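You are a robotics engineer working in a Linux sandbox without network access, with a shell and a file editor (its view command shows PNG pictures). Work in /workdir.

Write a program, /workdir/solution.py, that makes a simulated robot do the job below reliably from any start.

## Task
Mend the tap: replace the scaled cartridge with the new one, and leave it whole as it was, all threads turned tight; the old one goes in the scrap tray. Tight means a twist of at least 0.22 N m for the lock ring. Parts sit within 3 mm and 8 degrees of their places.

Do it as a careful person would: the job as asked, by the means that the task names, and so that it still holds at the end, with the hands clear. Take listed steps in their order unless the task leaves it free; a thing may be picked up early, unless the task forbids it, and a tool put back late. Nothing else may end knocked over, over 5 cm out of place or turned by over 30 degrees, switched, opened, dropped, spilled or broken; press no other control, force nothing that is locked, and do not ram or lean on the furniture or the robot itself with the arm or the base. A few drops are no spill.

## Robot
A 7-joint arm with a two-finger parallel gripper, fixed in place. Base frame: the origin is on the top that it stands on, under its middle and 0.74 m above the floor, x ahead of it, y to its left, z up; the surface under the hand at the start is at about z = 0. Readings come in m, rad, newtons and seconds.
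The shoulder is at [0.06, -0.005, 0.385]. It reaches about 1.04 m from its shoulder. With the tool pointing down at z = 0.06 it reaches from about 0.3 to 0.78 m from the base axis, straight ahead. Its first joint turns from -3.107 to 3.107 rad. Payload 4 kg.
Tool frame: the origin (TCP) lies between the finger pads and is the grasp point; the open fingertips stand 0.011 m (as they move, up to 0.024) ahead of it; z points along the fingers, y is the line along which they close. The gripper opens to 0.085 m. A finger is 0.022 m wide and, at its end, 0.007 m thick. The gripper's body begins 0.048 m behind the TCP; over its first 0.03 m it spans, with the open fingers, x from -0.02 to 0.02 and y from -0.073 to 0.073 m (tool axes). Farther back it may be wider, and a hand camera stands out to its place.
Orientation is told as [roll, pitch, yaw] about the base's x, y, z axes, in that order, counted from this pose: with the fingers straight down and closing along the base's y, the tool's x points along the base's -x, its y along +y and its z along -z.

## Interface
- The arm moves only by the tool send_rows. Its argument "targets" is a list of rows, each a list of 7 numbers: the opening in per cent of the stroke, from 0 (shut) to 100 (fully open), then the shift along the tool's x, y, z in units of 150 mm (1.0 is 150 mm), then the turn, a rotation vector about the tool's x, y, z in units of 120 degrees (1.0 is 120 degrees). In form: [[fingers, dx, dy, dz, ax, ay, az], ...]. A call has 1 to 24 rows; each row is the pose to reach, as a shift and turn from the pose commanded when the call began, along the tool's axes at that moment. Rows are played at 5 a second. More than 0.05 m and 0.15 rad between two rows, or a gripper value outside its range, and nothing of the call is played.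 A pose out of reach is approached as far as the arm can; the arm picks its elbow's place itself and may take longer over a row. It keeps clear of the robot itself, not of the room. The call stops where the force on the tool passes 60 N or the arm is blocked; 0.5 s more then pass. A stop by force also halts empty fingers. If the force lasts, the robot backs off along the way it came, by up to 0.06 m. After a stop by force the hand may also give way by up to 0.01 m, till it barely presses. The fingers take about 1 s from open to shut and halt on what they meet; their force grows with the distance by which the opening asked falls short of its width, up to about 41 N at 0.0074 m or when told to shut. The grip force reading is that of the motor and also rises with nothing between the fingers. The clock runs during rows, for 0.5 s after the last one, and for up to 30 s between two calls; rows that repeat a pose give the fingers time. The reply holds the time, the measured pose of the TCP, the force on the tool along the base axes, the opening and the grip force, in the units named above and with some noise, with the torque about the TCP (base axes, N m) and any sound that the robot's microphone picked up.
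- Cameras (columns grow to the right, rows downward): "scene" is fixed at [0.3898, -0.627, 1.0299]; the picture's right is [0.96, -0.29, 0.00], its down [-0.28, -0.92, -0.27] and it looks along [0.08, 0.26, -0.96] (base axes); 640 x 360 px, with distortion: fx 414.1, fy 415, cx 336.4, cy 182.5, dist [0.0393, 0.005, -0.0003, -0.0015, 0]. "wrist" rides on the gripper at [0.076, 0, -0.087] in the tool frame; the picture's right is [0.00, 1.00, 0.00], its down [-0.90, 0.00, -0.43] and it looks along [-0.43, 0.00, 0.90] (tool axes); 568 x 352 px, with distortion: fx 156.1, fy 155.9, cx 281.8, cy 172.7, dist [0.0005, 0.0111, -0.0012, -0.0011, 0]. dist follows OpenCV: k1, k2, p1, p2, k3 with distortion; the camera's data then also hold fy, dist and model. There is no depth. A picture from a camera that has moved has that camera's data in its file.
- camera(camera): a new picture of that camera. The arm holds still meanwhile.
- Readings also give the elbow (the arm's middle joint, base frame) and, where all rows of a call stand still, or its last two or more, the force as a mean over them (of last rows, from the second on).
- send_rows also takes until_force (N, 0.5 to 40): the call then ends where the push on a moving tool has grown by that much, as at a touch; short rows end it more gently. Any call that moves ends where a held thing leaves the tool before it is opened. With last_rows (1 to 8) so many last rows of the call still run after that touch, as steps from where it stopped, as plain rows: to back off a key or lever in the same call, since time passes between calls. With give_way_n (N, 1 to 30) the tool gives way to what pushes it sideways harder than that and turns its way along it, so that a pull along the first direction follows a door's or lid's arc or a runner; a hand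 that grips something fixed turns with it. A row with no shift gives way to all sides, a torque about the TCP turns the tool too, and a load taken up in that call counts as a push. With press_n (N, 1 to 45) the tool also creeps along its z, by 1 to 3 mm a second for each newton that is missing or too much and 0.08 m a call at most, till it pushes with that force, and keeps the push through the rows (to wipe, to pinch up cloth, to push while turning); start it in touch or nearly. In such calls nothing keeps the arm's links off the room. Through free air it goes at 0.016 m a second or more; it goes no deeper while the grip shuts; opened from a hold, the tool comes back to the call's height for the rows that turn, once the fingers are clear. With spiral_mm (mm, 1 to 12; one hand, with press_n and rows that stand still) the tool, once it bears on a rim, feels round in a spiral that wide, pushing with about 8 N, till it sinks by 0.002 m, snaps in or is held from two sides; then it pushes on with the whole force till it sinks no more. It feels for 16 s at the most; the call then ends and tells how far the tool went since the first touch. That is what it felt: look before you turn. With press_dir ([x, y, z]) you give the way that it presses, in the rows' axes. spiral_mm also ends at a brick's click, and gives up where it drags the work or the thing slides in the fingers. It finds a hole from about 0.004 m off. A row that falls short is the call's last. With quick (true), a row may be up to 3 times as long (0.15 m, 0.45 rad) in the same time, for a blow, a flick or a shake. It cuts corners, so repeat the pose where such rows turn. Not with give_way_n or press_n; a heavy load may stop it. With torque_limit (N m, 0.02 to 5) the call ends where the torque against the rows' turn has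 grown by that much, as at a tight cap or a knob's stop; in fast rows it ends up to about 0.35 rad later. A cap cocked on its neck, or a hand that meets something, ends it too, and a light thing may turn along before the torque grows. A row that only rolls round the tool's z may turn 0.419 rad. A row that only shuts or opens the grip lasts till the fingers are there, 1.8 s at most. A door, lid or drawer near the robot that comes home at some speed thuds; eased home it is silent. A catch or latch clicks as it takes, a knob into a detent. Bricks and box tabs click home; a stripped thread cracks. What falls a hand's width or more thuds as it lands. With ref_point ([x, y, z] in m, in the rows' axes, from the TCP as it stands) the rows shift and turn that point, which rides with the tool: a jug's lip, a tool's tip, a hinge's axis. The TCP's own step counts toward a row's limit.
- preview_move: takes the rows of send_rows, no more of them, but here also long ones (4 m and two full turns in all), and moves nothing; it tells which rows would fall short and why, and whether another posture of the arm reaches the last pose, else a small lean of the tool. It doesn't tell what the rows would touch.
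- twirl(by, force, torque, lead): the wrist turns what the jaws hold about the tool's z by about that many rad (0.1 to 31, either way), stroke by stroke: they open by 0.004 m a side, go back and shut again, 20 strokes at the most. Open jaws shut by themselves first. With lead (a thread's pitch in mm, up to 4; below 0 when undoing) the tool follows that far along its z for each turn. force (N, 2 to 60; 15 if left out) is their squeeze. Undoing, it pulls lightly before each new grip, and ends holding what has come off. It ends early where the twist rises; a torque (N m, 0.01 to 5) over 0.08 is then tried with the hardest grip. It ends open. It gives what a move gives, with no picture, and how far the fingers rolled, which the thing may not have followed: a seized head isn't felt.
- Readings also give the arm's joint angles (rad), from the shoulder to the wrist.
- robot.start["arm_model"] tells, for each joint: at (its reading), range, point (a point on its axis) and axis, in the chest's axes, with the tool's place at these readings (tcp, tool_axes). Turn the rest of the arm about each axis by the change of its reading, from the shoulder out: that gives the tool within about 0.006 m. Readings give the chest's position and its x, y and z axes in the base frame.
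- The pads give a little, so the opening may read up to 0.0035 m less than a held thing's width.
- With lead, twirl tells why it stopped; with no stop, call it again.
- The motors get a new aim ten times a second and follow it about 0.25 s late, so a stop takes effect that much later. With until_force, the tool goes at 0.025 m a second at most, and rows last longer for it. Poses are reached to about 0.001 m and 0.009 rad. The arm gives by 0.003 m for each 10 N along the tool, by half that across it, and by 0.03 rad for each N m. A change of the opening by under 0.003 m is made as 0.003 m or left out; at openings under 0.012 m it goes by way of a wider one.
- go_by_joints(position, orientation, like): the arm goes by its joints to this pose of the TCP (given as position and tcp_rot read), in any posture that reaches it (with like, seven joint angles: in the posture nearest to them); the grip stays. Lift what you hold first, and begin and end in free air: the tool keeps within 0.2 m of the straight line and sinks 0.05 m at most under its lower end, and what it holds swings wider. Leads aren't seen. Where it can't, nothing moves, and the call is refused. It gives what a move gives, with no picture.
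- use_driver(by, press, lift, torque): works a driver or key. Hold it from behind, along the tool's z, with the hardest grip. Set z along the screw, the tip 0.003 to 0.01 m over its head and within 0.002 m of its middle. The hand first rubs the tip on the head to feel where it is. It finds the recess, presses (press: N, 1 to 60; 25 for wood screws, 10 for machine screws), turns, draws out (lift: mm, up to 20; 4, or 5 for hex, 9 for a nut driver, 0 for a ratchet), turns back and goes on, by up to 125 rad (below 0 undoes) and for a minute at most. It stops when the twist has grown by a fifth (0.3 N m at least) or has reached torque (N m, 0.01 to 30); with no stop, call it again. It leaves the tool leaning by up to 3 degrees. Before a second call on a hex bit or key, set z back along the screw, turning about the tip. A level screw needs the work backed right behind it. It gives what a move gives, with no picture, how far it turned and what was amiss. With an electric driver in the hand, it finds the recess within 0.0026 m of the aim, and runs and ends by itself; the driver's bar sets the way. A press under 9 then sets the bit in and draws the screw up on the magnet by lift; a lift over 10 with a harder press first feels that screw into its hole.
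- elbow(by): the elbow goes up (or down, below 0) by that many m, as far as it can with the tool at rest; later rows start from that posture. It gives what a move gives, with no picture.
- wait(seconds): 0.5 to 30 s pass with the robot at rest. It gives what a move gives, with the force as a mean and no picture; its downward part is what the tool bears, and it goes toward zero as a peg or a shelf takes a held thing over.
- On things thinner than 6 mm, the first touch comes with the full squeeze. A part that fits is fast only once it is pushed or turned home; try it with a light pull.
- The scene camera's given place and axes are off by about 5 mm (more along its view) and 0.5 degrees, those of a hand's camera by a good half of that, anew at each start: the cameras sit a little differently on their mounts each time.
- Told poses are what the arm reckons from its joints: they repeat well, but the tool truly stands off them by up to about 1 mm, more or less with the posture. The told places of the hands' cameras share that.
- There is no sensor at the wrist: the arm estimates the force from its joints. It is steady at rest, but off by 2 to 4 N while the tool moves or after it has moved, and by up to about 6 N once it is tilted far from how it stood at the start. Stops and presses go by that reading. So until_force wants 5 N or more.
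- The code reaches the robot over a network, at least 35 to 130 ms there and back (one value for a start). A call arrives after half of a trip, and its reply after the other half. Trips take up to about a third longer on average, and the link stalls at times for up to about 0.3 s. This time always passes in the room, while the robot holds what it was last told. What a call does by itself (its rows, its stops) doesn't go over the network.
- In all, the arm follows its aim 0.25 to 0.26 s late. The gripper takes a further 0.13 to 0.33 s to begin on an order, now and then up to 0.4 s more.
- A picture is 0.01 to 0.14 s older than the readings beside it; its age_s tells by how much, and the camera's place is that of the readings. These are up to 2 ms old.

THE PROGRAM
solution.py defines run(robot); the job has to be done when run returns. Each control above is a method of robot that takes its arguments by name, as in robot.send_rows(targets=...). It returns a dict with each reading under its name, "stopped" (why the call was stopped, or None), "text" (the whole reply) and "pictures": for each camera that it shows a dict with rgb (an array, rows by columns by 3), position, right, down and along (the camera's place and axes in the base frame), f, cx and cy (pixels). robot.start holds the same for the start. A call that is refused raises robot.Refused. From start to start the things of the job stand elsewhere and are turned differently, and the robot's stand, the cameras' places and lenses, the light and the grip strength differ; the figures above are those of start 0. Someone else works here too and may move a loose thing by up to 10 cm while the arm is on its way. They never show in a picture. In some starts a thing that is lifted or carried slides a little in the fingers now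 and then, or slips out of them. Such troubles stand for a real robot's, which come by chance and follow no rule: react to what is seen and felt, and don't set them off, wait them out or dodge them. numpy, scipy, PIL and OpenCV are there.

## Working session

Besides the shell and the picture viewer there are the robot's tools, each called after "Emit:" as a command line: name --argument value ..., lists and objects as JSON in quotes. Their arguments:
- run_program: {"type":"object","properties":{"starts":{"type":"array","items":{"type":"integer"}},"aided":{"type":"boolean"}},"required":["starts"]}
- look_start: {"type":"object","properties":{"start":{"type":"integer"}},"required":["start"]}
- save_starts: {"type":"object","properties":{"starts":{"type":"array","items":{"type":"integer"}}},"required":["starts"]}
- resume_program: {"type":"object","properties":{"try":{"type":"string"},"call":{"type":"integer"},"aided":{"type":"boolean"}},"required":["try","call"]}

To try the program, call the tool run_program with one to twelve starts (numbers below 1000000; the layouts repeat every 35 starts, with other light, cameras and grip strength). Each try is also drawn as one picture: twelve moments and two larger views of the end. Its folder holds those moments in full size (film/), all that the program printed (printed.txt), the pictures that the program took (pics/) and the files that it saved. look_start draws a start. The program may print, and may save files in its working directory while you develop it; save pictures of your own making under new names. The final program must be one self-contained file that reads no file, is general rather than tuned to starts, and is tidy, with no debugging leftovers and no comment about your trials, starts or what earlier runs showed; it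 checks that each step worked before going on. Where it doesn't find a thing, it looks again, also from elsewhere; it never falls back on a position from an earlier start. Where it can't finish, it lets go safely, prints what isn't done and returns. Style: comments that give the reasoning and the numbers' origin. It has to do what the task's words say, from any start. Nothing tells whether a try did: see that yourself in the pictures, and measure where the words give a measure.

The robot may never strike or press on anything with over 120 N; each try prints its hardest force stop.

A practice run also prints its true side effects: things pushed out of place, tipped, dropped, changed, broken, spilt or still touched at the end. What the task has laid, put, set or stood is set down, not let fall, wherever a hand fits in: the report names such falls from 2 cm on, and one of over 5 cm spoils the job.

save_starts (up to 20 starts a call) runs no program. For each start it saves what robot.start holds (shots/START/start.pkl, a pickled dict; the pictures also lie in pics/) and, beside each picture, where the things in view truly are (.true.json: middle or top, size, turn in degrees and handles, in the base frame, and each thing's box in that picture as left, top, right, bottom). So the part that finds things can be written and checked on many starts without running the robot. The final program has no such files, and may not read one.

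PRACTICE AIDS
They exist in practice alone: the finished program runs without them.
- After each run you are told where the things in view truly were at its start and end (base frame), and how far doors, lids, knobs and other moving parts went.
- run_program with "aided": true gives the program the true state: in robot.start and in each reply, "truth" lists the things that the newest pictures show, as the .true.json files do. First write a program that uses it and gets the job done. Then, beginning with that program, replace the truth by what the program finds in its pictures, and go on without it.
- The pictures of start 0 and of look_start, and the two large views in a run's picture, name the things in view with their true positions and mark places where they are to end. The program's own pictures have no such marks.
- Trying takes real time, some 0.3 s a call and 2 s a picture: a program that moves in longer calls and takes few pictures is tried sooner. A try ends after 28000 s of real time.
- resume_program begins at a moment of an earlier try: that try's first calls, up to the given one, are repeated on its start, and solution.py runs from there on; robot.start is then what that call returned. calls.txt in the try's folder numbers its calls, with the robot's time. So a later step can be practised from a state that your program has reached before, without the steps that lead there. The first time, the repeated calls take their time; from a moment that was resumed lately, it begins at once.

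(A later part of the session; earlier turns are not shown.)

```bash
cd /workdir; cat dev/src/30_bench.py dev/src/35_lie.py
```

```text
def drum(origin, axes, bore, r, bottom, top):
    """A round solid or tube, between two heights on its z."""
    return np.r_[origin, np.ravel(axes), 0, 0, bore or -1, r, bottom, top]


def box(origin, axes, half, bottom, top):
    return np.r_[origin, np.ravel(axes), half, -9, 0, bottom, top]


def gaps(points, blocks):
    """How far each point lies outside each of these drums and boxes, as [..., block]; below 0 inside it."""
    def outside(a, b):
        return np.hypot(np.maximum(a, 0), np.maximum(b, 0)) + np.minimum(np.maximum(a, b), 0)

    origins, axes = blocks[:, :3], blocks[:, 3:12].reshape(-1, 3, 3)
    x, y, z = (points @ axes[..., i].T - np.sum(origins * axes[..., i], 1) for i in range(3))
    length, width, bore, r, bottom, top = blocks[:, 12:].T
    off = outside(abs(x) - length, abs(y) - width)
    return outside(np.maximum(off - r, bore - off), np.maximum(bottom - z, z - top))


def room(p, R, balls, blocks):
    """The gap to each block from these balls (x, y, z in the tool's axes, radius), with the tool in this pose."""
    return np.min(gaps(p + balls[:, :3] @ R.T, blocks) - balls[:, 3:], 0)


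LEANS = (-0.52, 1.2)    # leaned farther either way, the camera or the palm meets the board


def hand_balls(opening, hold=None):
    """The hand and its load as balls, from the gripper's told sizes and a 9 cm wide camera."""
    inner, tip = opening / 2, finger_lead(opening)
    balls = [(0, 0, z, 0.047) for z in np.arange(-0.118, -0.33, -0.04)]
    balls += [(0.072, y, -0.103, 0.027) for y in (-0.025, 0, 0.025)] + [(0.055, 0, -0.14, 0.04)]
    for side in (-1, 1):
        balls += [(x, side * (inner + 0.004), tip - back, 0.004) for x in (-0.0075, 0, 0.0075) for back in (0.003, 0.013, 0.023)]
        balls += [(0, side * (inner + 0.012), tip - 0.037, 0.014), (0, side * (inner + 0.019), tip - 0.056, 0.02),
                  (0, side * 0.052, -0.067, 0.023), (0, side * 0.018, -0.069, 0.023)]
    return np.array(balls + ([(*point, 0.0) for point in hold.hull] if hold else []), float)


@dataclass(eq=False)
class Part:
    """One of the tap's parts. Heights on the tap are those of its foot."""
    name: str
    shape: Shape
    radius: float
    height: float
    width: float                # the opening that reads when it is gripped
    tips: float                 # how far over its foot the fingertips grip it
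    sides: int                  # in how many directions it can be gripped
    entry: float                # from here down it is a close fit on the tap
    seat: float                 # here it is home
    proud: float = 0.0          # by this much it rests higher till it is snapped or screwed home
    pointer: object = None      # finds its yaw, unless it is round
    handle: float = 0.0         # length of its handle along -x
    foot: np.ndarray = None     # where it is believed to be; None while it is in the hand
    axes: np.ndarray = field(default_factory=lambda: np.eye(3))
    on_tap: bool = True

    @property
    def yaw(self):
        return direction(self.axes[:, 0])

    @property
    def middle(self):
        return self.foot + self.height / 2 * self.axes[:, 2]

    @property
    def wide(self):
        """An opening that passes it with 12 mm to spare on each side."""
        return 2 * self.radius + 0.024

    @property
    def rests(self):
        """Whether it lies on the tap as deep as it goes by its own weight, or deeper."""
        return self.on_tap and self.foot[2] < self.seat + self.proud + 0.003

    @cached_property
    def body(self):
        """Points on the rims of its drums, in its own axes."""
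        rims = {(r, z) for *radii, bottom, top in self.shape.drums for r in radii if r for z in (bottom, top)}
        return np.concatenate([round_points(r, z, spacing=0.015)[0][:, 0] for r, z in sorted(rims)])

    @cached_property
    def hull(self):
        """These and points on its handle."""
        return np.concatenate([self.body] + [line_points(*line, 0.015)[0][:, 0] for line in HANDLE if self.handle])

    def blocks(self):
        blocks = [drum(self.foot, self.axes, 0, r, 0, top) for _, r, _, top in self.shape.drums]
        if self.handle:
            half = self.handle / 2
            blocks.append(box(self.foot - half * self.axes[:, 0], self.axes, (half, 0.0075), 0.022, self.height))
        return blocks

    def grips(self):
        """Ways to grip it as it lies, across a drum or from end to end: (TCP, tool axes, width)."""
        level = direction(UP @ self.axes)       # this twist has the fingers close along a level line
        across = [(2 * r, z) for _, r, bottom, top in self.shape.drums if top - bottom > 0.012
                  for z in np.linspace(bottom + 0.002, top - 0.002, 4)]
        ways = [(attitude(level + twist, lean), across) for twist in around(16) for lean in around(48)]
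        ways += [(spin(twist) @ tipped(np.pi / 2) @ attitude(side), [(self.height, self.height / 2)])
                 for twist in around(48) for side in (-np.pi / 2, np.pi / 2)]
        for turn, places in ways:
            R = self.axes @ turn
            if R[2, 2] < 0 and abs(R[2, 1]) < 0.45 and LEANS[0] < lean_of(R) < LEANS[1]:
                for width, z in places:
                    yield self.foot + z * self.axes[:, 2] - (finger_lead(width) - 0.008) * R[:, 2], R, width

    def grasp(self, foot, R):
        """The TCP for a grip with these tool axes: the pads meet the part's axis 8 mm from their tips,
        and the lower corner of a leaning finger, 11 mm off its middle, is at the height `tips`."""
        lean = abs(lean_of(R))
        pads = foot + UP * (self.tips + 0.011 * np.sin(lean) + 0.008 * np.cos(lean))
        return pads - (finger_lead(self.width) - 0.008) * R[:, 2]


@dataclass
class Hold:
    """A part in the fingers: its foot and its axes in the tool's, and the opening that reads."""
    part: Part
    foot: np.ndarray
    axes: np.ndarray
    width: float

    def pose(self, foot, yaw):
        """The tool's pose that has the part upright at this place and yaw."""
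        R = spin(yaw) @ self.axes.T
        return foot - R @ self.foot, R

    @property
    def hull(self):
        return self.foot + self.part.hull @ self.axes.T

    def setting(self):
        """How best to set the part down: (merit in m, the tool's lean, the TCP's height over the ground).

        If the hand cannot lean far enough to stand it up, on its side is halfway there. It rights itself
        from 0.6 of the tilt at which it would topple."""
        part, balls, options = self.part, hand_balls(self.width, self), []
        upright = np.arctan2(self.axes[0, 2], -self.axes[2, 2])
        for lean in np.clip(wrap(upright + np.array([0, 1.53, -1.53, np.pi, -upright])), *LEANS):
            up = attitude(0.0, lean)[2]
            tilt = np.arccos(np.clip(up @ self.axes[:, 2], -1, 1))
            height = np.max(balls[:, 3] - balls[:, :3] @ up)
            middle = height + up @ (self.foot + part.height / 2 * self.axes[:, 2])
            handle = abs(up @ self.axes[:, 0]) if part.handle else 0.0
            if tilt < 0.6 * np.arctan2(part.radius - part.handle / 6, part.height / 2):
                merit, drop = 0.3 - 0.1 * tilt, middle - part.height / 2
            elif abs(tilt - 1.55) < 0.06:
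                merit, drop = 0.15 - 0.08 * handle, middle - part.radius
            else:
                merit, drop = (0.0 if tilt > 2.9 else -np.inf), middle - part.height / 2
            options.append((merit - 0.02 * abs(lean) - 1.5 * drop if drop < 0.016 else -np.inf, lean, height))
        return max(options)


class Bench:
    """What stands where; the board, the tap and the tray as (x, y, yaw)."""

    def __init__(self, parts):
        self.parts = parts
        self.board = self.tap = self.tray = None

    def spot(self, along, across):
        return self.board[:2] + spin(self.board[2])[:2, :2] @ [along, across]

    def blocks(self, but=None, leaflet=True):
        """All that is solid, but for one part."""
        middle, level = at(self.board, 0), spin(self.board[2])
        axis, R = at(self.tap, 0), spin(self.tap[2])
        blocks = [box(middle, level, (2, 2), -1, 0), box(middle, level, BOARD_HALF, -1, BOARD_Z)]
        blocks += [box(axis + PLINTH_X * R[:, 0], R, half, 0, top) for half, top in PLINTH_EDGES[1:]]
        blocks += [drum(axis, R, 0, 0.025, 0, BORE_FLOOR), drum(axis, R, 0.0178, 0.025, 0, BODY_TOP),
                   drum(axis, R, 0.0178, 0.0206, 0, NECK_TOP)]
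        # The spout rises from the column at 17 degrees, and its end turns down.
        blocks += [drum(axis + R @ [-0.025, 0, 0.099], R @ tipped(-1.27), 0, 0.011, 0, 0.12),
                   drum(axis - 0.137 * R[:, 0], R, 0, 0.012, 0.1, 0.142)]
        if self.tray is not None:
            for side in range(4):
                wall = spin(self.tray[2] + side * np.pi / 2)
                blocks.append(box(at(self.tray, 0) + (TRAY_HALF[side % 2] - 0.003) * wall[:, 0], wall,
                                  (0.003, TRAY_HALF[1 - side % 2]), 0, 0.037))
        for part in self.parts:
            if part is not but and part.foot is not None:
                blocks += part.blocks()
        if leaflet:     # 0.265 high, it leans away from the board's middle line from 0.19 on, on the robot's side
            side = level @ spin(np.copysign(np.pi / 2, -middle @ level[:, 1]))
            blocks.append(box(middle + 0.295 * side[:, 0], side @ tipped(0.29), (0.1, 0.45), -0.1, 0.25))
        return np.array(blocks)

    def ground(self, places):
        """The height of what a loose part would stand on at these places."""
        tap = (places[..., :2] - self.tap[:2]) @ spin(self.tap[2])[:2, :2] - [PLINTH_X, 0]
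        z = np.where(on_board(places[..., :2], self.board), BOARD_Z, 0.0)
        z = np.where(np.all(abs(tap) < PLINTH_HALF - 0.01, -1), PLINTH_TOP, z)
        if self.tray is not None:
            z = np.where(np.linalg.norm(places[..., :2] - self.tray[:2], axis=-1) < TRAY_HALF[0], TRAY_FLOOR, z)
        return z

    def in_tray(self, part):
        return apart(part.middle, self.tray) < TRAY_HALF[0] - part.radius and part.middle[2] < TRAY_FLOOR + 0.04

    def tap_top(self):
        return max([NECK_TOP] + [part.foot[2] + part.height for part in self.parts
                                 if part.on_tap and part.foot is not None])


def tilts(step):
    """Axes for a part's z pointing every way, about `step` apart."""
    return [spin(towards) @ tipped(tilt) for tilt in np.linspace(0, np.pi, round(np.pi / step) + 1)
            for towards in around(max(1, round(2 * np.pi * np.sin(tilt) / step)))]


def box_grid(half, pitch):
    return np.concatenate([square_grid(half, pitch) + z * UP for z in np.unique(square_grid(half, pitch)[:, 0])])


def likely_places(part, views, near, bench):
    """(score, middle) of the places within 0.15 of `near` that look most like the part, lying anyhow."""
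    def clear_view(view, places):
        """Neither inside nor behind a known thing, which would pass for the part too easily."""
        sight = places[:, None] + 0.015 * UP + np.arange(0, 0.55, 0.035)[:, None] * (view.origin - places[:, None])
        return (gaps(sight, blocks).min((1, 2)) > 0.004) & view.inside(view.project(places), 12) & ~view.behind_hand(places)

    blocks, found = bench.blocks(but=part, leaflet=False), []
    for tile in at(near, 0) + square_grid(0.1, 0.1):
        places = tile + square_grid(0.05, 0.003)
        places[:, 2] = bench.ground(places)
        weights = np.array([clear_view(view, places) for view in views], float)
        weights /= weights.sum(0) + 0.4     # what fewer views show counts for less
        for axes in tilts(0.4):
            middle = tile + UP * np.max((part.height / 2 * UP - part.body) @ axes[2])
            foot = middle - part.height / 2 * axes[:, 2]
            scores = sum(weight * part.shape.scores(view, foot, axes, places - tile, part.shape.trust)
                         for view, weight in zip(views, weights))
            found.append((scores.max(), middle + places[np.argmax(scores)] - tile))
    found.sort(key=lambda place: -place[0])
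    return [(score, middle) for i, (score, middle) in enumerate(found[:200])
            if all(apart(middle, other) > 0.02 for _, other in found[:i])]


def how_it_lies(part, views, near, half, blocks):
    """The pose that suits the views best, with the part's middle within `half` of a place: (score, foot, axes).

    The part must touch something and sink into nothing, which also keeps the tap itself from passing for it."""
    def sunk(feet, axes, hull):
        return gaps(feet[..., None, :] + hull @ axes.T, blocks).min((-2, -1)) < -0.005

    def best(poses, count, alike=0.0):
        """So many of the best, without those that lie like a better one to within this angle."""
        kept = []
        for pose in sorted(poses, key=lambda pose: -pose[0]):
            if len(kept) < count and all(np.linalg.norm(pose[1] + pose[2] @ middle - foot - axes @ middle) >= 0.02 * alike
                                         or pose[2][:, 2] @ axes[:, 2] <= np.cos(alike) for _, foot, axes in kept):
                kept.append(pose)
        return kept

    def nudged(shape, views, foot, axes, size):
        """The best pose one step of this size (rad) away, with the shifts that such a turn gives the rim."""
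        turns = [(0, 0, 0)] + [(*heading(angle), 0) for angle in around(6)] + [UP, -UP] * bool(shape.lines)
        tries = [axes @ Rotation.from_rotvec(size * np.array(turn)).as_matrix() for turn in turns]
        shifts = box_grid(0.03 * size, 0.015 * size)
        return best([(*shape.search(views, foot + (axes - R) @ middle, R, shifts, colour), R) for R in tries], 1)[0]

    def fitted(shape, foot, axes):
        _, foot, axes = nudged(shape, views, foot, axes, 0.06)
        foot, axes, share = shape.fit(views, foot, axes, [0.002] * 3 + [0.06, 0.06, 0.06 if shape.lines else 1e-4], axes, middle[2])
        return (shape.search(views, foot, axes, np.zeros((1, 3)), colour)[0] + share) / 2, foot, axes

    colour = part.shape.trust
    middle, shifts = part.height / 2 * UP, box_grid(half, 0.004)
    clear = gaps(near + shifts, blocks).min(1)
    shifts = shifts[(clear > -0.004) & (clear < np.hypot(part.radius, middle[2]) + 0.005)]
    soft, poses = [view.softened(near, SOFT) for view in views], []
    for axes in tilts(STEP):
        scores = np.mean([part.shape.scores(view, near - axes @ middle, axes, shifts, colour) for view in soft], 0)
        top = np.argsort(-scores)[:40]
        feet = near - axes @ middle + shifts[top]
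        poses += [(scores[top[i]], feet[i], axes) for i in np.flatnonzero(~sunk(feet, axes, part.body))[:12]]
    _DBG[:] = [best(poses, 100, 0.4)]  #D
    poses = [nudged(part.shape, views, foot, axes, 0.13) for _, foot, axes in best(poses, 30, 0.4)]
    poses = [fitted(part.shape, foot, axes) for _, foot, axes in best(poses, 8, 0.15)]
    for i, (_, foot, axes) in enumerate(poses if part.handle else []):
        turns = np.array([turn for turn in around(180) if not sunk(foot, axes @ spin(turn), part.hull)] or [0.0])
        poses[i] = fitted(WHOLE_LEVER, foot, axes @ spin(handle_turn(views, foot, axes, turns)[1]))
    poses = [pose for pose in poses if not sunk(*pose[1:], part.hull)]
    _DBG.extend(poses)  #D
    return best(poses + [(0.0, near, np.eye(3))], 1)[0]
SOFT, STEP = 0.001, 0.26
_DBG = []  #D
```

```bash
cd /workdir; cat dev/debug_tail.py dev/build.py dev/sum2.py dev/ed.py; python3 dev/build.py; wc -l solution.py
```

```text
# ---------------------------------------------------------------- development wrapper
import pickle, traceback, time
np.set_printoptions(precision=4, suppress=True, linewidth=200)
_plain_run, _LOG, _S = run, None, {'clock': 0, 'pics': [], 'truth': {}}


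def say(*a):
    print(f"{_S['clock']:.0f} #{len(_S['pics'])}", *a, file=_LOG, flush=True)


DROPS, _JOBS = 0, []


def _inject(spy, k):
    """practice only: let the held part go now and then, as a slip would"""
    hand = _JOBS[0].hand if _JOBS and hasattr(_JOBS[0], 'hand') else None
    if not DROPS or hand is None or hand.hold is None or set(k) != {'targets'}: return None
    if 'rng' not in _S:
        _S['rng'] = np.random.default_rng(int(spy.start['pictures']['scene']['rgb'].sum()) + SALT); _S['left'] = DROPS; _S['hold'] = None
    rng, rows = _S['rng'], np.array(k['targets'])
    if rows[0, 0] > 0: return None
    if _S['hold'] is not hand.hold:
        _S['hold'], _S['run'] = hand.hold, 0.0
        _S['due'] = (rng.uniform(0.015, 0.055) if rng.random() < 0.75 else rng.uniform(0.055, 0.35)) if rng.random() < RATE.get(hand.hold.part.name[:3], 0.3) else 9
    way = _S['run'] + np.cumsum(np.linalg.norm(np.diff(np.r_[[[0, 0, 0]], rows[:, 1:4]], axis=0), axis=1)) * 0.15
    _S['run'] = way[-1]
    if way[-1] < _S['due'] or not _S['left']: return None
    i = int(np.argmax(way >= _S['due'])); _S['left'] -= 1; _S['due'] = 9
    rows = rows[np.minimum(np.arange(min(i + 5, 24)), min(i + 1, len(rows) - 1))]
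    rows[max(min(i, len(rows) - 4) - 1, 0):, 0] = min(100, 100 * (hand.hold.width + 0.006) / STROKE)
    spy.robot.send_rows(targets=rows.tolist())
    rep = spy.robot.send_rows(targets=[[0, 0, 0, 0, 0, 0, 0]] * 3)
    say('INJECT', hand.hold.part.name, round(way[i], 3), rep['position'], rep['opening'])
    rep['stopped'] = 'injected slip'
    return rep


SALT, RATE = 0, {}


class Spy:
    def __init__(self, robot):
        self.robot, self.start, self.Refused = robot, robot.start, robot.Refused
        self.last = robot.start

    def __getattr__(self, name):
        def call(**k):
            rep = _inject(self, k) if name == 'send_rows' else None
            rep = rep or getattr(self.robot, name)(**k)
            if name == 'camera':
                P = dict(rep['pictures'][k['camera']])
                P['rgb'] = cv2.imencode('.png', P['rgb'])[1]
                P.update(opening=self.last['opening'], tcp=self.last['position'], rot=self.last['tcp_rot'], cam=k['camera'],
                         truth=rep.get('truth'))
                _S['pics'].append(P)
            else:
                self.last = rep
                q = rep['joint angles']
                if (q[5] < 0) != _S.get('flip', False): _S['flip'] = q[5] < 0; say('  wrist flip', q[5] < 0, q)
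                _S['clock'] = rep['clock']
                why = rep['stopped'] or ''
                if why and 'injected' not in why and 'as much as was asked' not in why and 'torque grew' not in why: say('  !stopped', why[:120])
                if 'out of reach' in rep['text']: say('  !short', rep['position'])
                for line in rep['text'].splitlines():
                    if line.startswith('heard'): say('  !' + line[:80])
            if rep.get('truth') and name == 'camera':
                for t in rep['truth']:
                    if t['name'] in ('tap lever', 'dome shroud', 'lock ring', 'cartridge', 'scaled cartridge'):
                        now = (t['centre'], t['yaw'], t['tilt'])
                        if _S['truth'].get(t['name']) != now: say('      truth', t['name'], *now)
                        _S['truth'][t['name']] = now
            return rep
        return call


def run(robot):
    global _LOG
    import builtins
    _LOG = open('log.txt', 'w')
    jobs, make = _JOBS, Job.__init__
    Job.__init__ = lambda self, r: (jobs.append(self), make(self, r))[1]
    globals()['print'] = lambda *a, **k: builtins.print(*a, **k) if 'file' in k else (builtins.print(*a), say('PRINT', *a))
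    try:
        _plain_run(Spy(robot))
    except Exception:
        print(traceback.format_exc()[-900:])
    finally:
        say('END cpu', round(time.process_time()))
        j = jobs[0]
        pickle.dump(dict(pics=_S['pics'], rig=j.hand.rig.__dict__, tap=j.bench.tap, board=j.bench.board, tray=j.bench.tray), open('db2.pkl', 'wb'))
"""python3 dev/build.py [final | extra.py]: concatenate dev/src into solution.py (debug lines end in #D)."""
import glob,sys
src=''.join(open(f).read() for f in sorted(glob.glob('/workdir/dev/src/*.py')))
if 'final' in sys.argv: src=''.join(l for l in src.splitlines(True) if not l.rstrip().endswith('#D'))
else:
    src+=open('/workdir/dev/debug_tail.py').read()
    for a in sys.argv[1:]: src+=open(a).read() if a.endswith('.py') else '\n'+a+'\n'
compile(src,'solution.py','exec'); open('/workdir/solution.py','w').write(src); print(len(src.splitlines()),'lines')
import sys,re
for d in sys.argv[1:]:
    o=[]; step=''
    for l in open(d+'/log.txt'):
        w=l.split()
        if len(w)<3 or not w[1].startswith('#'): o.append(l.strip()); continue
        t=' '.join(w[2:]); num=lambda s:[float(x) for x in re.findall(r'-?\d+\.?\d*(?:e-?\d+)?',s)]
        nm=lambda: re.search('lever|shroud|ring|new|scaled',t)[0][:3]
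        if t.startswith('!stopped'): o.append(f'STOP[{w[1]} {t[20:62]}]')
        elif t.startswith('!short'): o.append('SHORT'+w[1])
        elif t.startswith('!heard') and not re.search('pop|snap',t): o.append(t[8:].upper())
        elif t.startswith('PRINT') and 'mended' not in t: o.append('<'+t[6:].split(': ')[-1][:50]+'>')
        elif t.startswith('stand'):
            if abs(num(t)[-1])>2 or 'False' in t: o.append(f'stand {nm()} {num(t)[-1]}')
        elif t.startswith('regard'):
            n=num(t)
            if n[1]<.45 or abs(n[2])>1 or abs(n[4])>2 or abs(n[6])>1.5 or abs(n[7])>2.5: o.append(f'reg{w[1]} {nm()} sh{n[1]} x{n[2]:.1f} z{n[4]:.1f} p{n[6]:.1f} y{n[7]:.1f}')
        elif t.startswith('lower'):
            n=num(t)
            if abs(n[3])>2.5 or n[0] or n[1] or 'False' in t: o.append(f'low {nm()} ({n[0]},{n[1]}) {n[3]}')
        elif t.startswith('pointer'):
            if num(t)[0]<.35: o.append(f'pointer{w[1]} {num(t)[0]}')
        elif t.startswith('again'):
            n=num(t)
            if n[0]<.5 or max(map(abs,n[1:]))>2.5: o.append(f'again{w[1]} {nm()} {n}')
        elif t.startswith('fetch'):
            n=num(t)
            if n[1]: o.append(f'lean {nm()} {n[1]}')
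        elif t.startswith('measure'):
            n=num(t)
            if max(n[:2])<.42 or n[2]<.45 or (max(abs(n[3]),abs(n[4]))>1 and step!='shr'): o.append(f'meas{w[1]} {step} {n[:3]} {n[3]:.1f},{n[4]:.1f}')
        elif t.startswith('examine'): step=nm()
        elif t.startswith('plinth'):
            if 'None' in t or max(map(abs,num(t)[:2]))>2.5: o.append(w[1]+t[:30])
        elif t.startswith('nip'):
            n=num(t); o.append(f'nip{len(n)}:{sum(n[-3:])/3:.2f}')
        elif t.startswith('press'):
            if 'snap' not in t or abs(num(t)[0])>1.2: o.append(f'press {nm()} {num(t)[0]} {"snap" in t}')
        elif t.startswith('spot'):
            n=num(t)
            if n[3]<.56 or n[4]<.48: o.append(f'spot{w[1]} {nm()} {n[3]} {n[4]}')
        elif t.startswith('cal') and num(t)[-1]>.25: o.append('cal %.2f'%num(t)[-1])
        elif t.startswith(('glimpse','survey')) and ('None' in t or (t[0]=='s' and num(t)[-1]<.1)): o.append(t[:7]+'?')
        elif t.startswith('END'): o.append(w[0]+'s')
    print(d.split('start')[1],'|','; '.join(o)[:int(__import__('os').environ.get('W',700))])
def sub(p,a,b,n=1):
    p='/workdir/dev/src/'+p; s=open(p).read(); assert s.count(a)>=1,(p,a); open(p,'w').write(s.replace(a,b) if n==0 else s.replace(a,b,n))
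def between(p,a,b,new):
    p='/workdir/dev/src/'+p; s=open(p).read(); i=s.index(a); j=s.index(b,i) if b else len(s); open(p,'w').write(s[:i]+new+s[j:])
1945 lines
1945 solution.py
```

Emit:
run_program --starts '[0,1,2,3,4,5]' --aided true

```text
start 0: the program ran to its end; ended at 322 s after 186 calls; force stops 0; side effects: none; picture: runs/027_start0/film.png
truly, at the start (base frame, m): mixer tap middle [0.324, -0.374, 0.083], turned 15.0 degrees; cartridge middle [0.612, -0.478, 0.043], turned 104.0 degrees; dome shroud middle [0.353, -0.366, 0.158], turned 15.0 degrees; tap lever middle [0.322, -0.374, 0.188], turned 15.0 degrees; scrap tray top [0.652, -0.35, 0.013], turned 172.0 degrees; mixer tap leaflet middle [0.515, -0.005, 0.133], turned -9.0 degrees; mixer tap kit board middle [0.417, -0.372, 0.005], turned 2.0 degrees
truly, at the end (base frame, m): mixer tap middle [0.324, -0.374, 0.083], turned 15.0 degrees; cartridge middle [0.612, -0.478, 0.043], turned 104.0 degrees; lock ring middle [0.352, -0.363, 0.167], turned 136.0 degrees; dome shroud middle [0.515, -0.318, 0.022], turned 69.0 degrees; tap lever middle [0.077, -0.352, 0.024], turned -89.0 degrees; scaled cartridge middle [0.353, -0.367, 0.157], turned 17.0 degrees; scrap tray top [0.652, -0.35, 0.013], turned 172.0 degrees; mixer tap kit board middle [0.417, -0.372, 0.005], turned 2.0 degrees; scrap tray middle [0.652, -0.35, 0.023], turned 172.0 degrees
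take the lock ring off: the lock ring slipped out of the fingers
take the lock ring off: the hand cannot get at a free place
take the lock ring off: the hand cannot get at a free place
take the lock ring off: the hand cannot get at a free place
take the lock ring off: the hand cannot get at a free place
take the lock ring off: the hand cannot get at a free place
take the lock ring off: the hand cannot get at a free place
take the lock ring off: the hand cannot get at a free place
Not done: take the lock ring off; put the scaled cartridge in the tray; put the new cartridge in; screw the lock ring tight; snap the shroud on; snap the lever on.

start 1: the program ran to its end; ended at 339 s after 197 calls; force stops 0; side effects: none; picture: runs/027_start1/film.png
truly, at the start (base frame, m): mixer tap middle [0.048, -0.509, 0.083], turned -57.0 degrees; cartridge middle [0.116, -0.725, 0.043], turned 143.0 degrees; dome shroud middle [0.064, -0.534, 0.158], turned -57.0 degrees; tap lever middle [0.047, -0.507, 0.188], turned -57.0 degrees; scrap tray top [0.204, -0.664, 0.013], turned -40.0 degrees; mixer tap kit board middle [0.035, -0.492, 0.005], turned -46.0 degrees; mixer tap leaflet middle [0.341, -0.307, 0.133], turned -59.0 degrees
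truly, at the end (base frame, m): mixer tap middle [0.048, -0.509, 0.083], turned -57.0 degrees; cartridge middle [0.115, -0.725, 0.043], turned 143.0 degrees; lock ring middle [0.064, -0.534, 0.16], turned 68.0 degrees; dome shroud middle [-0.22, -0.297, 0.022], turned -151.0 degrees; tap lever middle [-0.11, -0.329, 0.024], turned -136.0 degrees; scaled cartridge middle [0.063, -0.535, 0.157], turned -57.0 degrees; scrap tray top [0.204, -0.664, 0.013], turned -40.0 degrees; mixer tap kit board middle [0.035, -0.492, 0.005], turned -46.0 degrees; scrap tray middle [0.204, -0.664, 0.023], turned -40.0 degrees; mixer tap leaflet middle [0.341, -0.307, 0.133], turned -59.0 degrees
take the lock ring off: the lock ring slipped out of the fingers
take the lock ring off: the hand cannot get at a free place
take the lock ring off: the hand cannot get at a free place
take the lock ring off: the hand cannot get at a free place
take the lock ring off: the hand cannot get at a free place
take the lock ring off: the hand cannot get at a free place
take the lock ring off: the hand cannot get at a free place
take the lock ring off: the hand cannot get at a free place
Not done: take the lock ring off; put the scaled cartridge in the tray; put the new cartridge in; screw the lock ring tight; snap the shroud on; snap the lever on.

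start 2: the program ran to its end; ended at 772 s after 511 calls; force stops 0; side effects: none; picture: runs/027_start2/film.png
truly, at the start (base frame, m): mixer tap middle [0.098, -0.534, 0.083], turned -42.0 degrees; cartridge middle [0.058, -0.691, 0.043], turned -172.0 degrees; dome shroud middle [0.12, -0.554, 0.158], turned -42.0 degrees; tap lever middle [0.097, -0.532, 0.188], turned -42.0 degrees; scrap tray top [0.225, -0.801, 0.013], turned 13.0 degrees; mixer tap kit board middle [0.101, -0.565, 0.005], turned -46.0 degrees
truly, at the end (base frame, m): mixer tap middle [0.098, -0.534, 0.083], turned -42.0 degrees; dome shroud middle [0.121, -0.554, 0.158], turned -42.0 degrees; tap lever middle [0.097, -0.532, 0.188], turned -42.0 degrees; scaled cartridge middle [0.221, -0.801, 0.047], turned -45.0 degrees; scrap tray top [0.225, -0.8, 0.013], turned 13.0 degrees; mixer tap kit board middle [0.101, -0.565, 0.005], turned -46.0 degrees; mixer tap leaflet middle [0.361, -0.324, 0.133], turned -36.0 degrees; scrap tray middle [0.225, -0.8, 0.023], turned 13.0 degrees
The tap is mended, and the scaled cartridge stands in the tray.

start 3: the program ran to its end; ended at 681 s after 445 calls; force stops 0; side effects: none; picture: runs/027_start3/film.png
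truly, at the start (base frame, m): mixer tap middle [-0.009, -0.493, 0.083], turned -53.0 degrees; cartridge middle [0.146, -0.63, 0.043], turned 35.0 degrees; dome shroud middle [0.009, -0.518, 0.158], turned -53.0 degrees; tap lever middle [-0.01, -0.492, 0.188], turned -53.0 degrees; scrap tray top [0.242, -0.736, 0.013], turned -44.0 degrees; mixer tap kit board middle [-0.001, -0.527, 0.005], turned -44.0 degrees; mixer tap leaflet middle [0.177, -0.3, 0.133], turned -42.0 degrees
truly, at the end (base frame, m): mixer tap middle [-0.009, -0.494, 0.083], turned -53.0 degrees; dome shroud middle [0.009, -0.518, 0.158], turned -54.0 degrees; tap lever middle [-0.01, -0.492, 0.188], turned -53.0 degrees; scaled cartridge middle [0.244, -0.733, 0.047], turned -45.0 degrees; scrap tray top [0.242, -0.736, 0.013], turned -44.0 degrees; mixer tap kit board middle [-0.001, -0.527, 0.005], turned -44.0 degrees; mixer tap leaflet middle [0.177, -0.3, 0.133], turned -42.0 degrees; scrap tray middle [0.242, -0.736, 0.023], turned -44.0 degrees
The tap is mended, and the scaled cartridge stands in the tray.

start 4: the program ran to its end; ended at 743 s after 467 calls; force stops 0; side effects: none; picture: runs/027_start4/film.png
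truly, at the start (base frame, m): mixer tap middle [0.073, -0.457, 0.083], turned -35.0 degrees; cartridge middle [0.126, -0.713, 0.043], turned -2.0 degrees; dome shroud middle [0.098, -0.474, 0.158], turned -35.0 degrees; tap lever middle [0.071, -0.456, 0.188], turned -35.0 degrees; scrap tray top [0.337, -0.707, 0.013], turned -46.0 degrees; mixer tap kit board middle [0.099, -0.492, 0.005], turned -46.0 degrees
truly, at the end (base frame, m): mixer tap middle [0.073, -0.457, 0.083], turned -35.0 degrees; dome shroud middle [0.098, -0.475, 0.158], turned -34.0 degrees; tap lever middle [0.072, -0.455, 0.188], turned -37.0 degrees; scaled cartridge middle [0.334, -0.71, 0.047], turned -15.0 degrees; scrap tray top [0.336, -0.707, 0.013], turned -46.0 degrees; mixer tap kit board middle [0.099, -0.492, 0.005], turned -46.0 degrees; mixer tap leaflet middle [0.342, -0.306, 0.133], turned -45.0 degrees
The tap is mended, and the scaled cartridge stands in the tray.

start 5: the program ran to its end; ended at 706 s after 459 calls; force stops 0; side effects: none; picture: runs/027_start5/film.png
truly, at the start (base frame, m): mixer tap middle [0.085, -0.479, 0.083], turned -53.0 degrees; cartridge middle [0.123, -0.683, 0.043], turned -79.0 degrees; dome shroud middle [0.103, -0.504, 0.158], turned -53.0 degrees; tap lever middle [0.084, -0.478, 0.188], turned -53.0 degrees; scrap tray top [0.315, -0.618, 0.013], turned 21.0 degrees; mixer tap leaflet middle [0.351, -0.296, 0.133], turned -38.0 degrees
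truly, at the end (base frame, m): mixer tap middle [0.085, -0.48, 0.083], turned -54.0 degrees; dome shroud middle [0.103, -0.504, 0.158], turned -59.0 degrees; tap lever middle [0.083, -0.478, 0.188], turned -53.0 degrees; scaled cartridge middle [0.314, -0.62, 0.047], turned -45.0 degrees; scrap tray top [0.315, -0.618, 0.013], turned 21.0 degrees; mixer tap kit board middle [0.155, -0.522, 0.005], turned -45.0 degrees; scrap tray middle [0.315, -0.618, 0.023], turned 21.0 degrees; mixer tap leaflet middle [0.351, -0.296, 0.133], turned -38.0 degrees
The tap is mended, and the scaled cartridge stands in the tray.
```

```bash
cd /workdir; grep -n -A40 "STEP take the lock ring" runs/027_start0/log.txt | head -70 | cut -c1-220; echo; grep -A28 "STEP take the lock ring" runs/027_start1/log.txt | head -40 | cut -c1-220
```

```text
36:132 #20 STEP take the lock ring off
37-132 #20 examine lock ring
38-139 #22 plinth [ 0.2182 -0.6413 -1.5977]
39-139 #22 measure 0.92 0.75 0.81 [ 0.1351 -0.0859] 0.1475
40-155 #22 grip lock ring 0.0472 40.0
41-170 #22 grip lock ring 0.048 39.4
42-185 #22 grip lock ring 0.0484 40.9
43-203 #22 grip lock ring 0.048 40.2
44-217 #22 grip lock ring 0.0472 40.0
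45-224 #22 pull 0.0 0.0472
46-235 #22 grip lock ring 0.0484 40.5
47-242 #22 pull 0.0 0.0484
48-256 #22 grip lock ring 0.0484 40.1
49-263 #22 pull 3.2 0.0484
50-266 #22   !stopped stopped in row 7: the held thing left the tool; the commanded pose is now the measured one
51-266 #22 PRINT take the lock ring off: the lock ring slipped out of the fingers
52-274 #23       truth lock ring [0.352, -0.363, 0.167] 136.0 23
53-274 #23       truth scaled cartridge [0.354, -0.368, 0.157] 17.0 0
54-281 #26 inspect lock ring [ 0.3527 -0.3661  0.1755] 0.036 score 0.8 middle [ 0.3518 -0.3634  0.1661] tilt 24
55-281 #26 pick_up lock ring width 0.048 lean 0.03 roll -0.0 winding -0.29 room 0.0157
56-300 #26 grip lock ring 0.048 39.1
57-304 #26    away [0. 0. 1.] True [ 0.29 -0.39  0.03]
58-304 #26 PRINT take the lock ring off: the hand cannot get at a free place
59-305 #26 PRINT take the lock ring off: the hand cannot get at a free place
60-306 #26 PRINT take the lock ring off: the hand cannot get at a free place
61-308 #26 PRINT take the lock ring off: the hand cannot get at a free place
62-309 #26 PRINT take the lock ring off: the hand cannot get at a free place
63-310 #26 PRINT take the lock ring off: the hand cannot get at a free place
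64-312 #26 PRINT take the lock ring off: the hand cannot get at a free place
65-312 #26 PRINT Not done: take the lock ring off; put the scaled cartridge in the tray; put the new cartridge in; screw the lock ring tight; snap the shroud on; snap the lever on.
66-322 #26 END cpu 35

132 #20 STEP take the lock ring off
132 #20 examine lock ring
141 #22 plinth [ 0.6816 -0.8329 -1.0213]
141 #22 measure 0.89 0.7 0.67 [ 0.0233 -0.3345] 0.1473
162 #22 grip lock ring 0.0472 29.2
176 #22 grip lock ring 0.0482 29.2
191 #22 grip lock ring 0.0482 29.2
206 #22 grip lock ring 0.0479 29.2
221 #22 grip lock ring 0.0472 29.1
228 #22 pull 0.0 0.0472
243 #22 grip lock ring 0.0482 29.1
249 #22 pull 0.0 0.0482
265 #22 grip lock ring 0.0482 29.2
272 #22 pull 2.9 0.0482
275 #22   !stopped stopped in row 7: the held thing left the tool; the commanded pose is now the measured one
275 #22 PRINT take the lock ring off: the lock ring slipped out of the fingers
283 #23       truth cartridge [0.115, -0.725, 0.043] 143.0 0
283 #23       truth lock ring [0.064, -0.534, 0.16] 68.0 0
283 #23       truth dome shroud [-0.22, -0.297, 0.022] -151.0 0
283 #23       truth scaled cartridge [0.063, -0.535, 0.157] -58.0 0
292 #26 inspect lock ring [ 0.064  -0.5347  0.1755] 0.036 score 0.71 middle [ 0.0645 -0.535   0.1617] tilt 7
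292 #26 pick_up lock ring width 0.048 lean -0.0 roll 0.0 winding 0.98 room 0.012
315 #26 grip lock ring 0.0482 29.2
319 #26    away [0. 0. 1.] True [ 0.3  -0.13  0.02]
319 #26 PRINT take the lock ring off: the hand cannot get at a free place
320 #26 PRINT take the lock ring off: the hand cannot get at a free place
322 #26 PRINT take the lock ring off: the hand cannot get at a free place
323 #26 PRINT take the lock ring off: the hand cannot get at a free place
325 #26 PRINT take the lock ring off: the hand cannot get at a free place
```

```bash
cd /workdir; python3 dev/sum2.py runs/027_start[2-5]; cat runs/027_start2/log.txt | grep -v truth | head -60 | cut -c1-200
```

```text
2 | lean new 0.15; nip18:0.09; nip6:0.66; STOP[#53 row 3: the held thing left the tool; the c]; 772s
3 | meas#19 shr [0.43, 0.43, 0.44] 0.3,0.8; nip4:0.60; 680s
4 | meas#19 shr [0.32, 0.37, 0.6] -0.1,-0.1; lean new 0.15; nip18:0.18; nip18:0.40; 743s
5 | stand shr 2.1; lean new 0.15; nip11:0.59; reg#51 lev sh0.83 x-0.6 z0.3 p1.7 y-1.1; 706s
0 #0 STEP find the tap
0 #0 glimpse [ 0.091  -0.571   2.3387] [ 0.086  -0.541   2.3736]
5 #1 survey [ 0.108  -0.569   2.3387] [ 0.098  -0.534   2.3736] 0.22
28 #6 cal [1.6465 0.3801 0.987 ] [ 0.0272  0.0296 -0.4397] [-0.3771 -0.8049  0.    ] [ 0.1211 -0.5538 -0.739 ] dots 5 0.1320321058994697
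28 #6 STEP find the tray and the new cartridge
32 #7 tray [ 0.222  -0.799   0.1745]
42 #10 likely [(0.27, [0.224, -0.752, 0.032]), (0.26, [0.254, -0.746, 0.043]), (0.21, [0.196, -0.752, 0.042])]
56 #13 likely [(0.29, [0.259, -0.747, 0.028]), (0.2, [0.189, -0.753, 0.045]), (0.19, [0.153, -0.771, 0.045])]
72 #16 likely [(0.5, [0.06, -0.691, 0.043]), (0.16, [0.023, -0.485, 0.087]), (0.15, [0.223, -0.616, 0.038])]
97 #20 inspect new cartridge [ 0.06  -0.691  0.049] 0.024 score 0.78 middle [ 0.0592 -0.692   0.0429] tilt 1
97 #20 STEP take the lever off
97 #20 examine lever
111 #22 plinth [0.2074 0.1061 0.9482]
111 #22 measure 0.41 0.53 0.81 [-0.2255 -0.0318] 0.1726
120 #22 grip lever 0.0468 26.0
123 #22   !heard: pop
124 #22 off lever ['pop']
124 #22 park lever [-0.0951 -0.3926  0.035 ] lean -0.0 winding 0.35 room 0.053
132 #22 stand lever True -0.6
135 #23 spot lever [-0.0959 -0.3929  0.009 ] 0.71 0.85
135 #23 STEP take the shroud off
135 #23 examine shroud
141 #25 plinth [ 0.3571  0.1098 -0.2473]
141 #25 measure 0.44 0.45 0.53 [-0.1565  0.1661] 0.1444
150 #25 grip shroud 0.0557 26.8
152 #25   !heard: pop
154 #25 off shroud ['pop', 'pop']
154 #25 park shroud [-0.1821 -0.3373  0.0326] lean 0.0 winding -0.97 room 0.052
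164 #25 stand shroud True -0.4
166 #26 spot shroud [-0.1821 -0.3372  0.009 ] 0.71 0.67
166 #26 STEP take the lock ring off
166 #26 examine lock ring
174 #28 plinth [0.2514 0.3181 0.261 ]
174 #28 measure 0.89 0.72 0.76 [-0.0932  0.3571] 0.1472
192 #28 grip lock ring 0.048 26.4
209 #28 grip lock ring 0.048 26.8
227 #28 grip lock ring 0.0485 27.0
241 #28 grip lock ring 0.048 26.5
255 #28 grip lock ring 0.0473 26.2
262 #28 pull 0.0 0.0473
271 #28 grip lock ring 0.0485 26.8
278 #28 pull 0.0 0.0485
292 #28 grip lock ring 0.0485 26.5
299 #28 pull 2.8 0.0485
302 #28 off lock ring ['pop', 'pop']
302 #28 park lock ring [-0.0088 -0.3383  0.0333] lean 0.0 winding -1.4 room 0.042
314 #28 stand lock ring True 0.0
317 #29 spot lock ring [-0.0097 -0.3388  0.009 ] 0.86 0.94
317 #29 STEP put the scaled cartridge in the tray
334 #29 grip scaled cartridge 0.0235 27.2
338 #29 off scaled cartridge ['pop', 'pop']
343 #30 tray [ 0.227  -0.799   0.1745] lean 0.45
348 #30 stand scaled cartridge True -0.8
352 #31 spot scaled cartridge [ 0.2223 -0.7997  0.013 ] 0.79 0.95
352 #31 STEP put the new cartridge in
359 #33 plinth [ 0.4841  0.1462 -0.3887]
359 #33 measure 0.89 0.7 0.86 [0.1093 0.0113] 0.1441
364 #34 spot new cartridge [ 0.0585 -0.6916  0.009 ] 0.95 1.0
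364 #34 pointer 0.56 -172.41156022568137
364 #34 fetch new cartridge twist -90.0 lean 0.15 winding 0.13425162252677003
```

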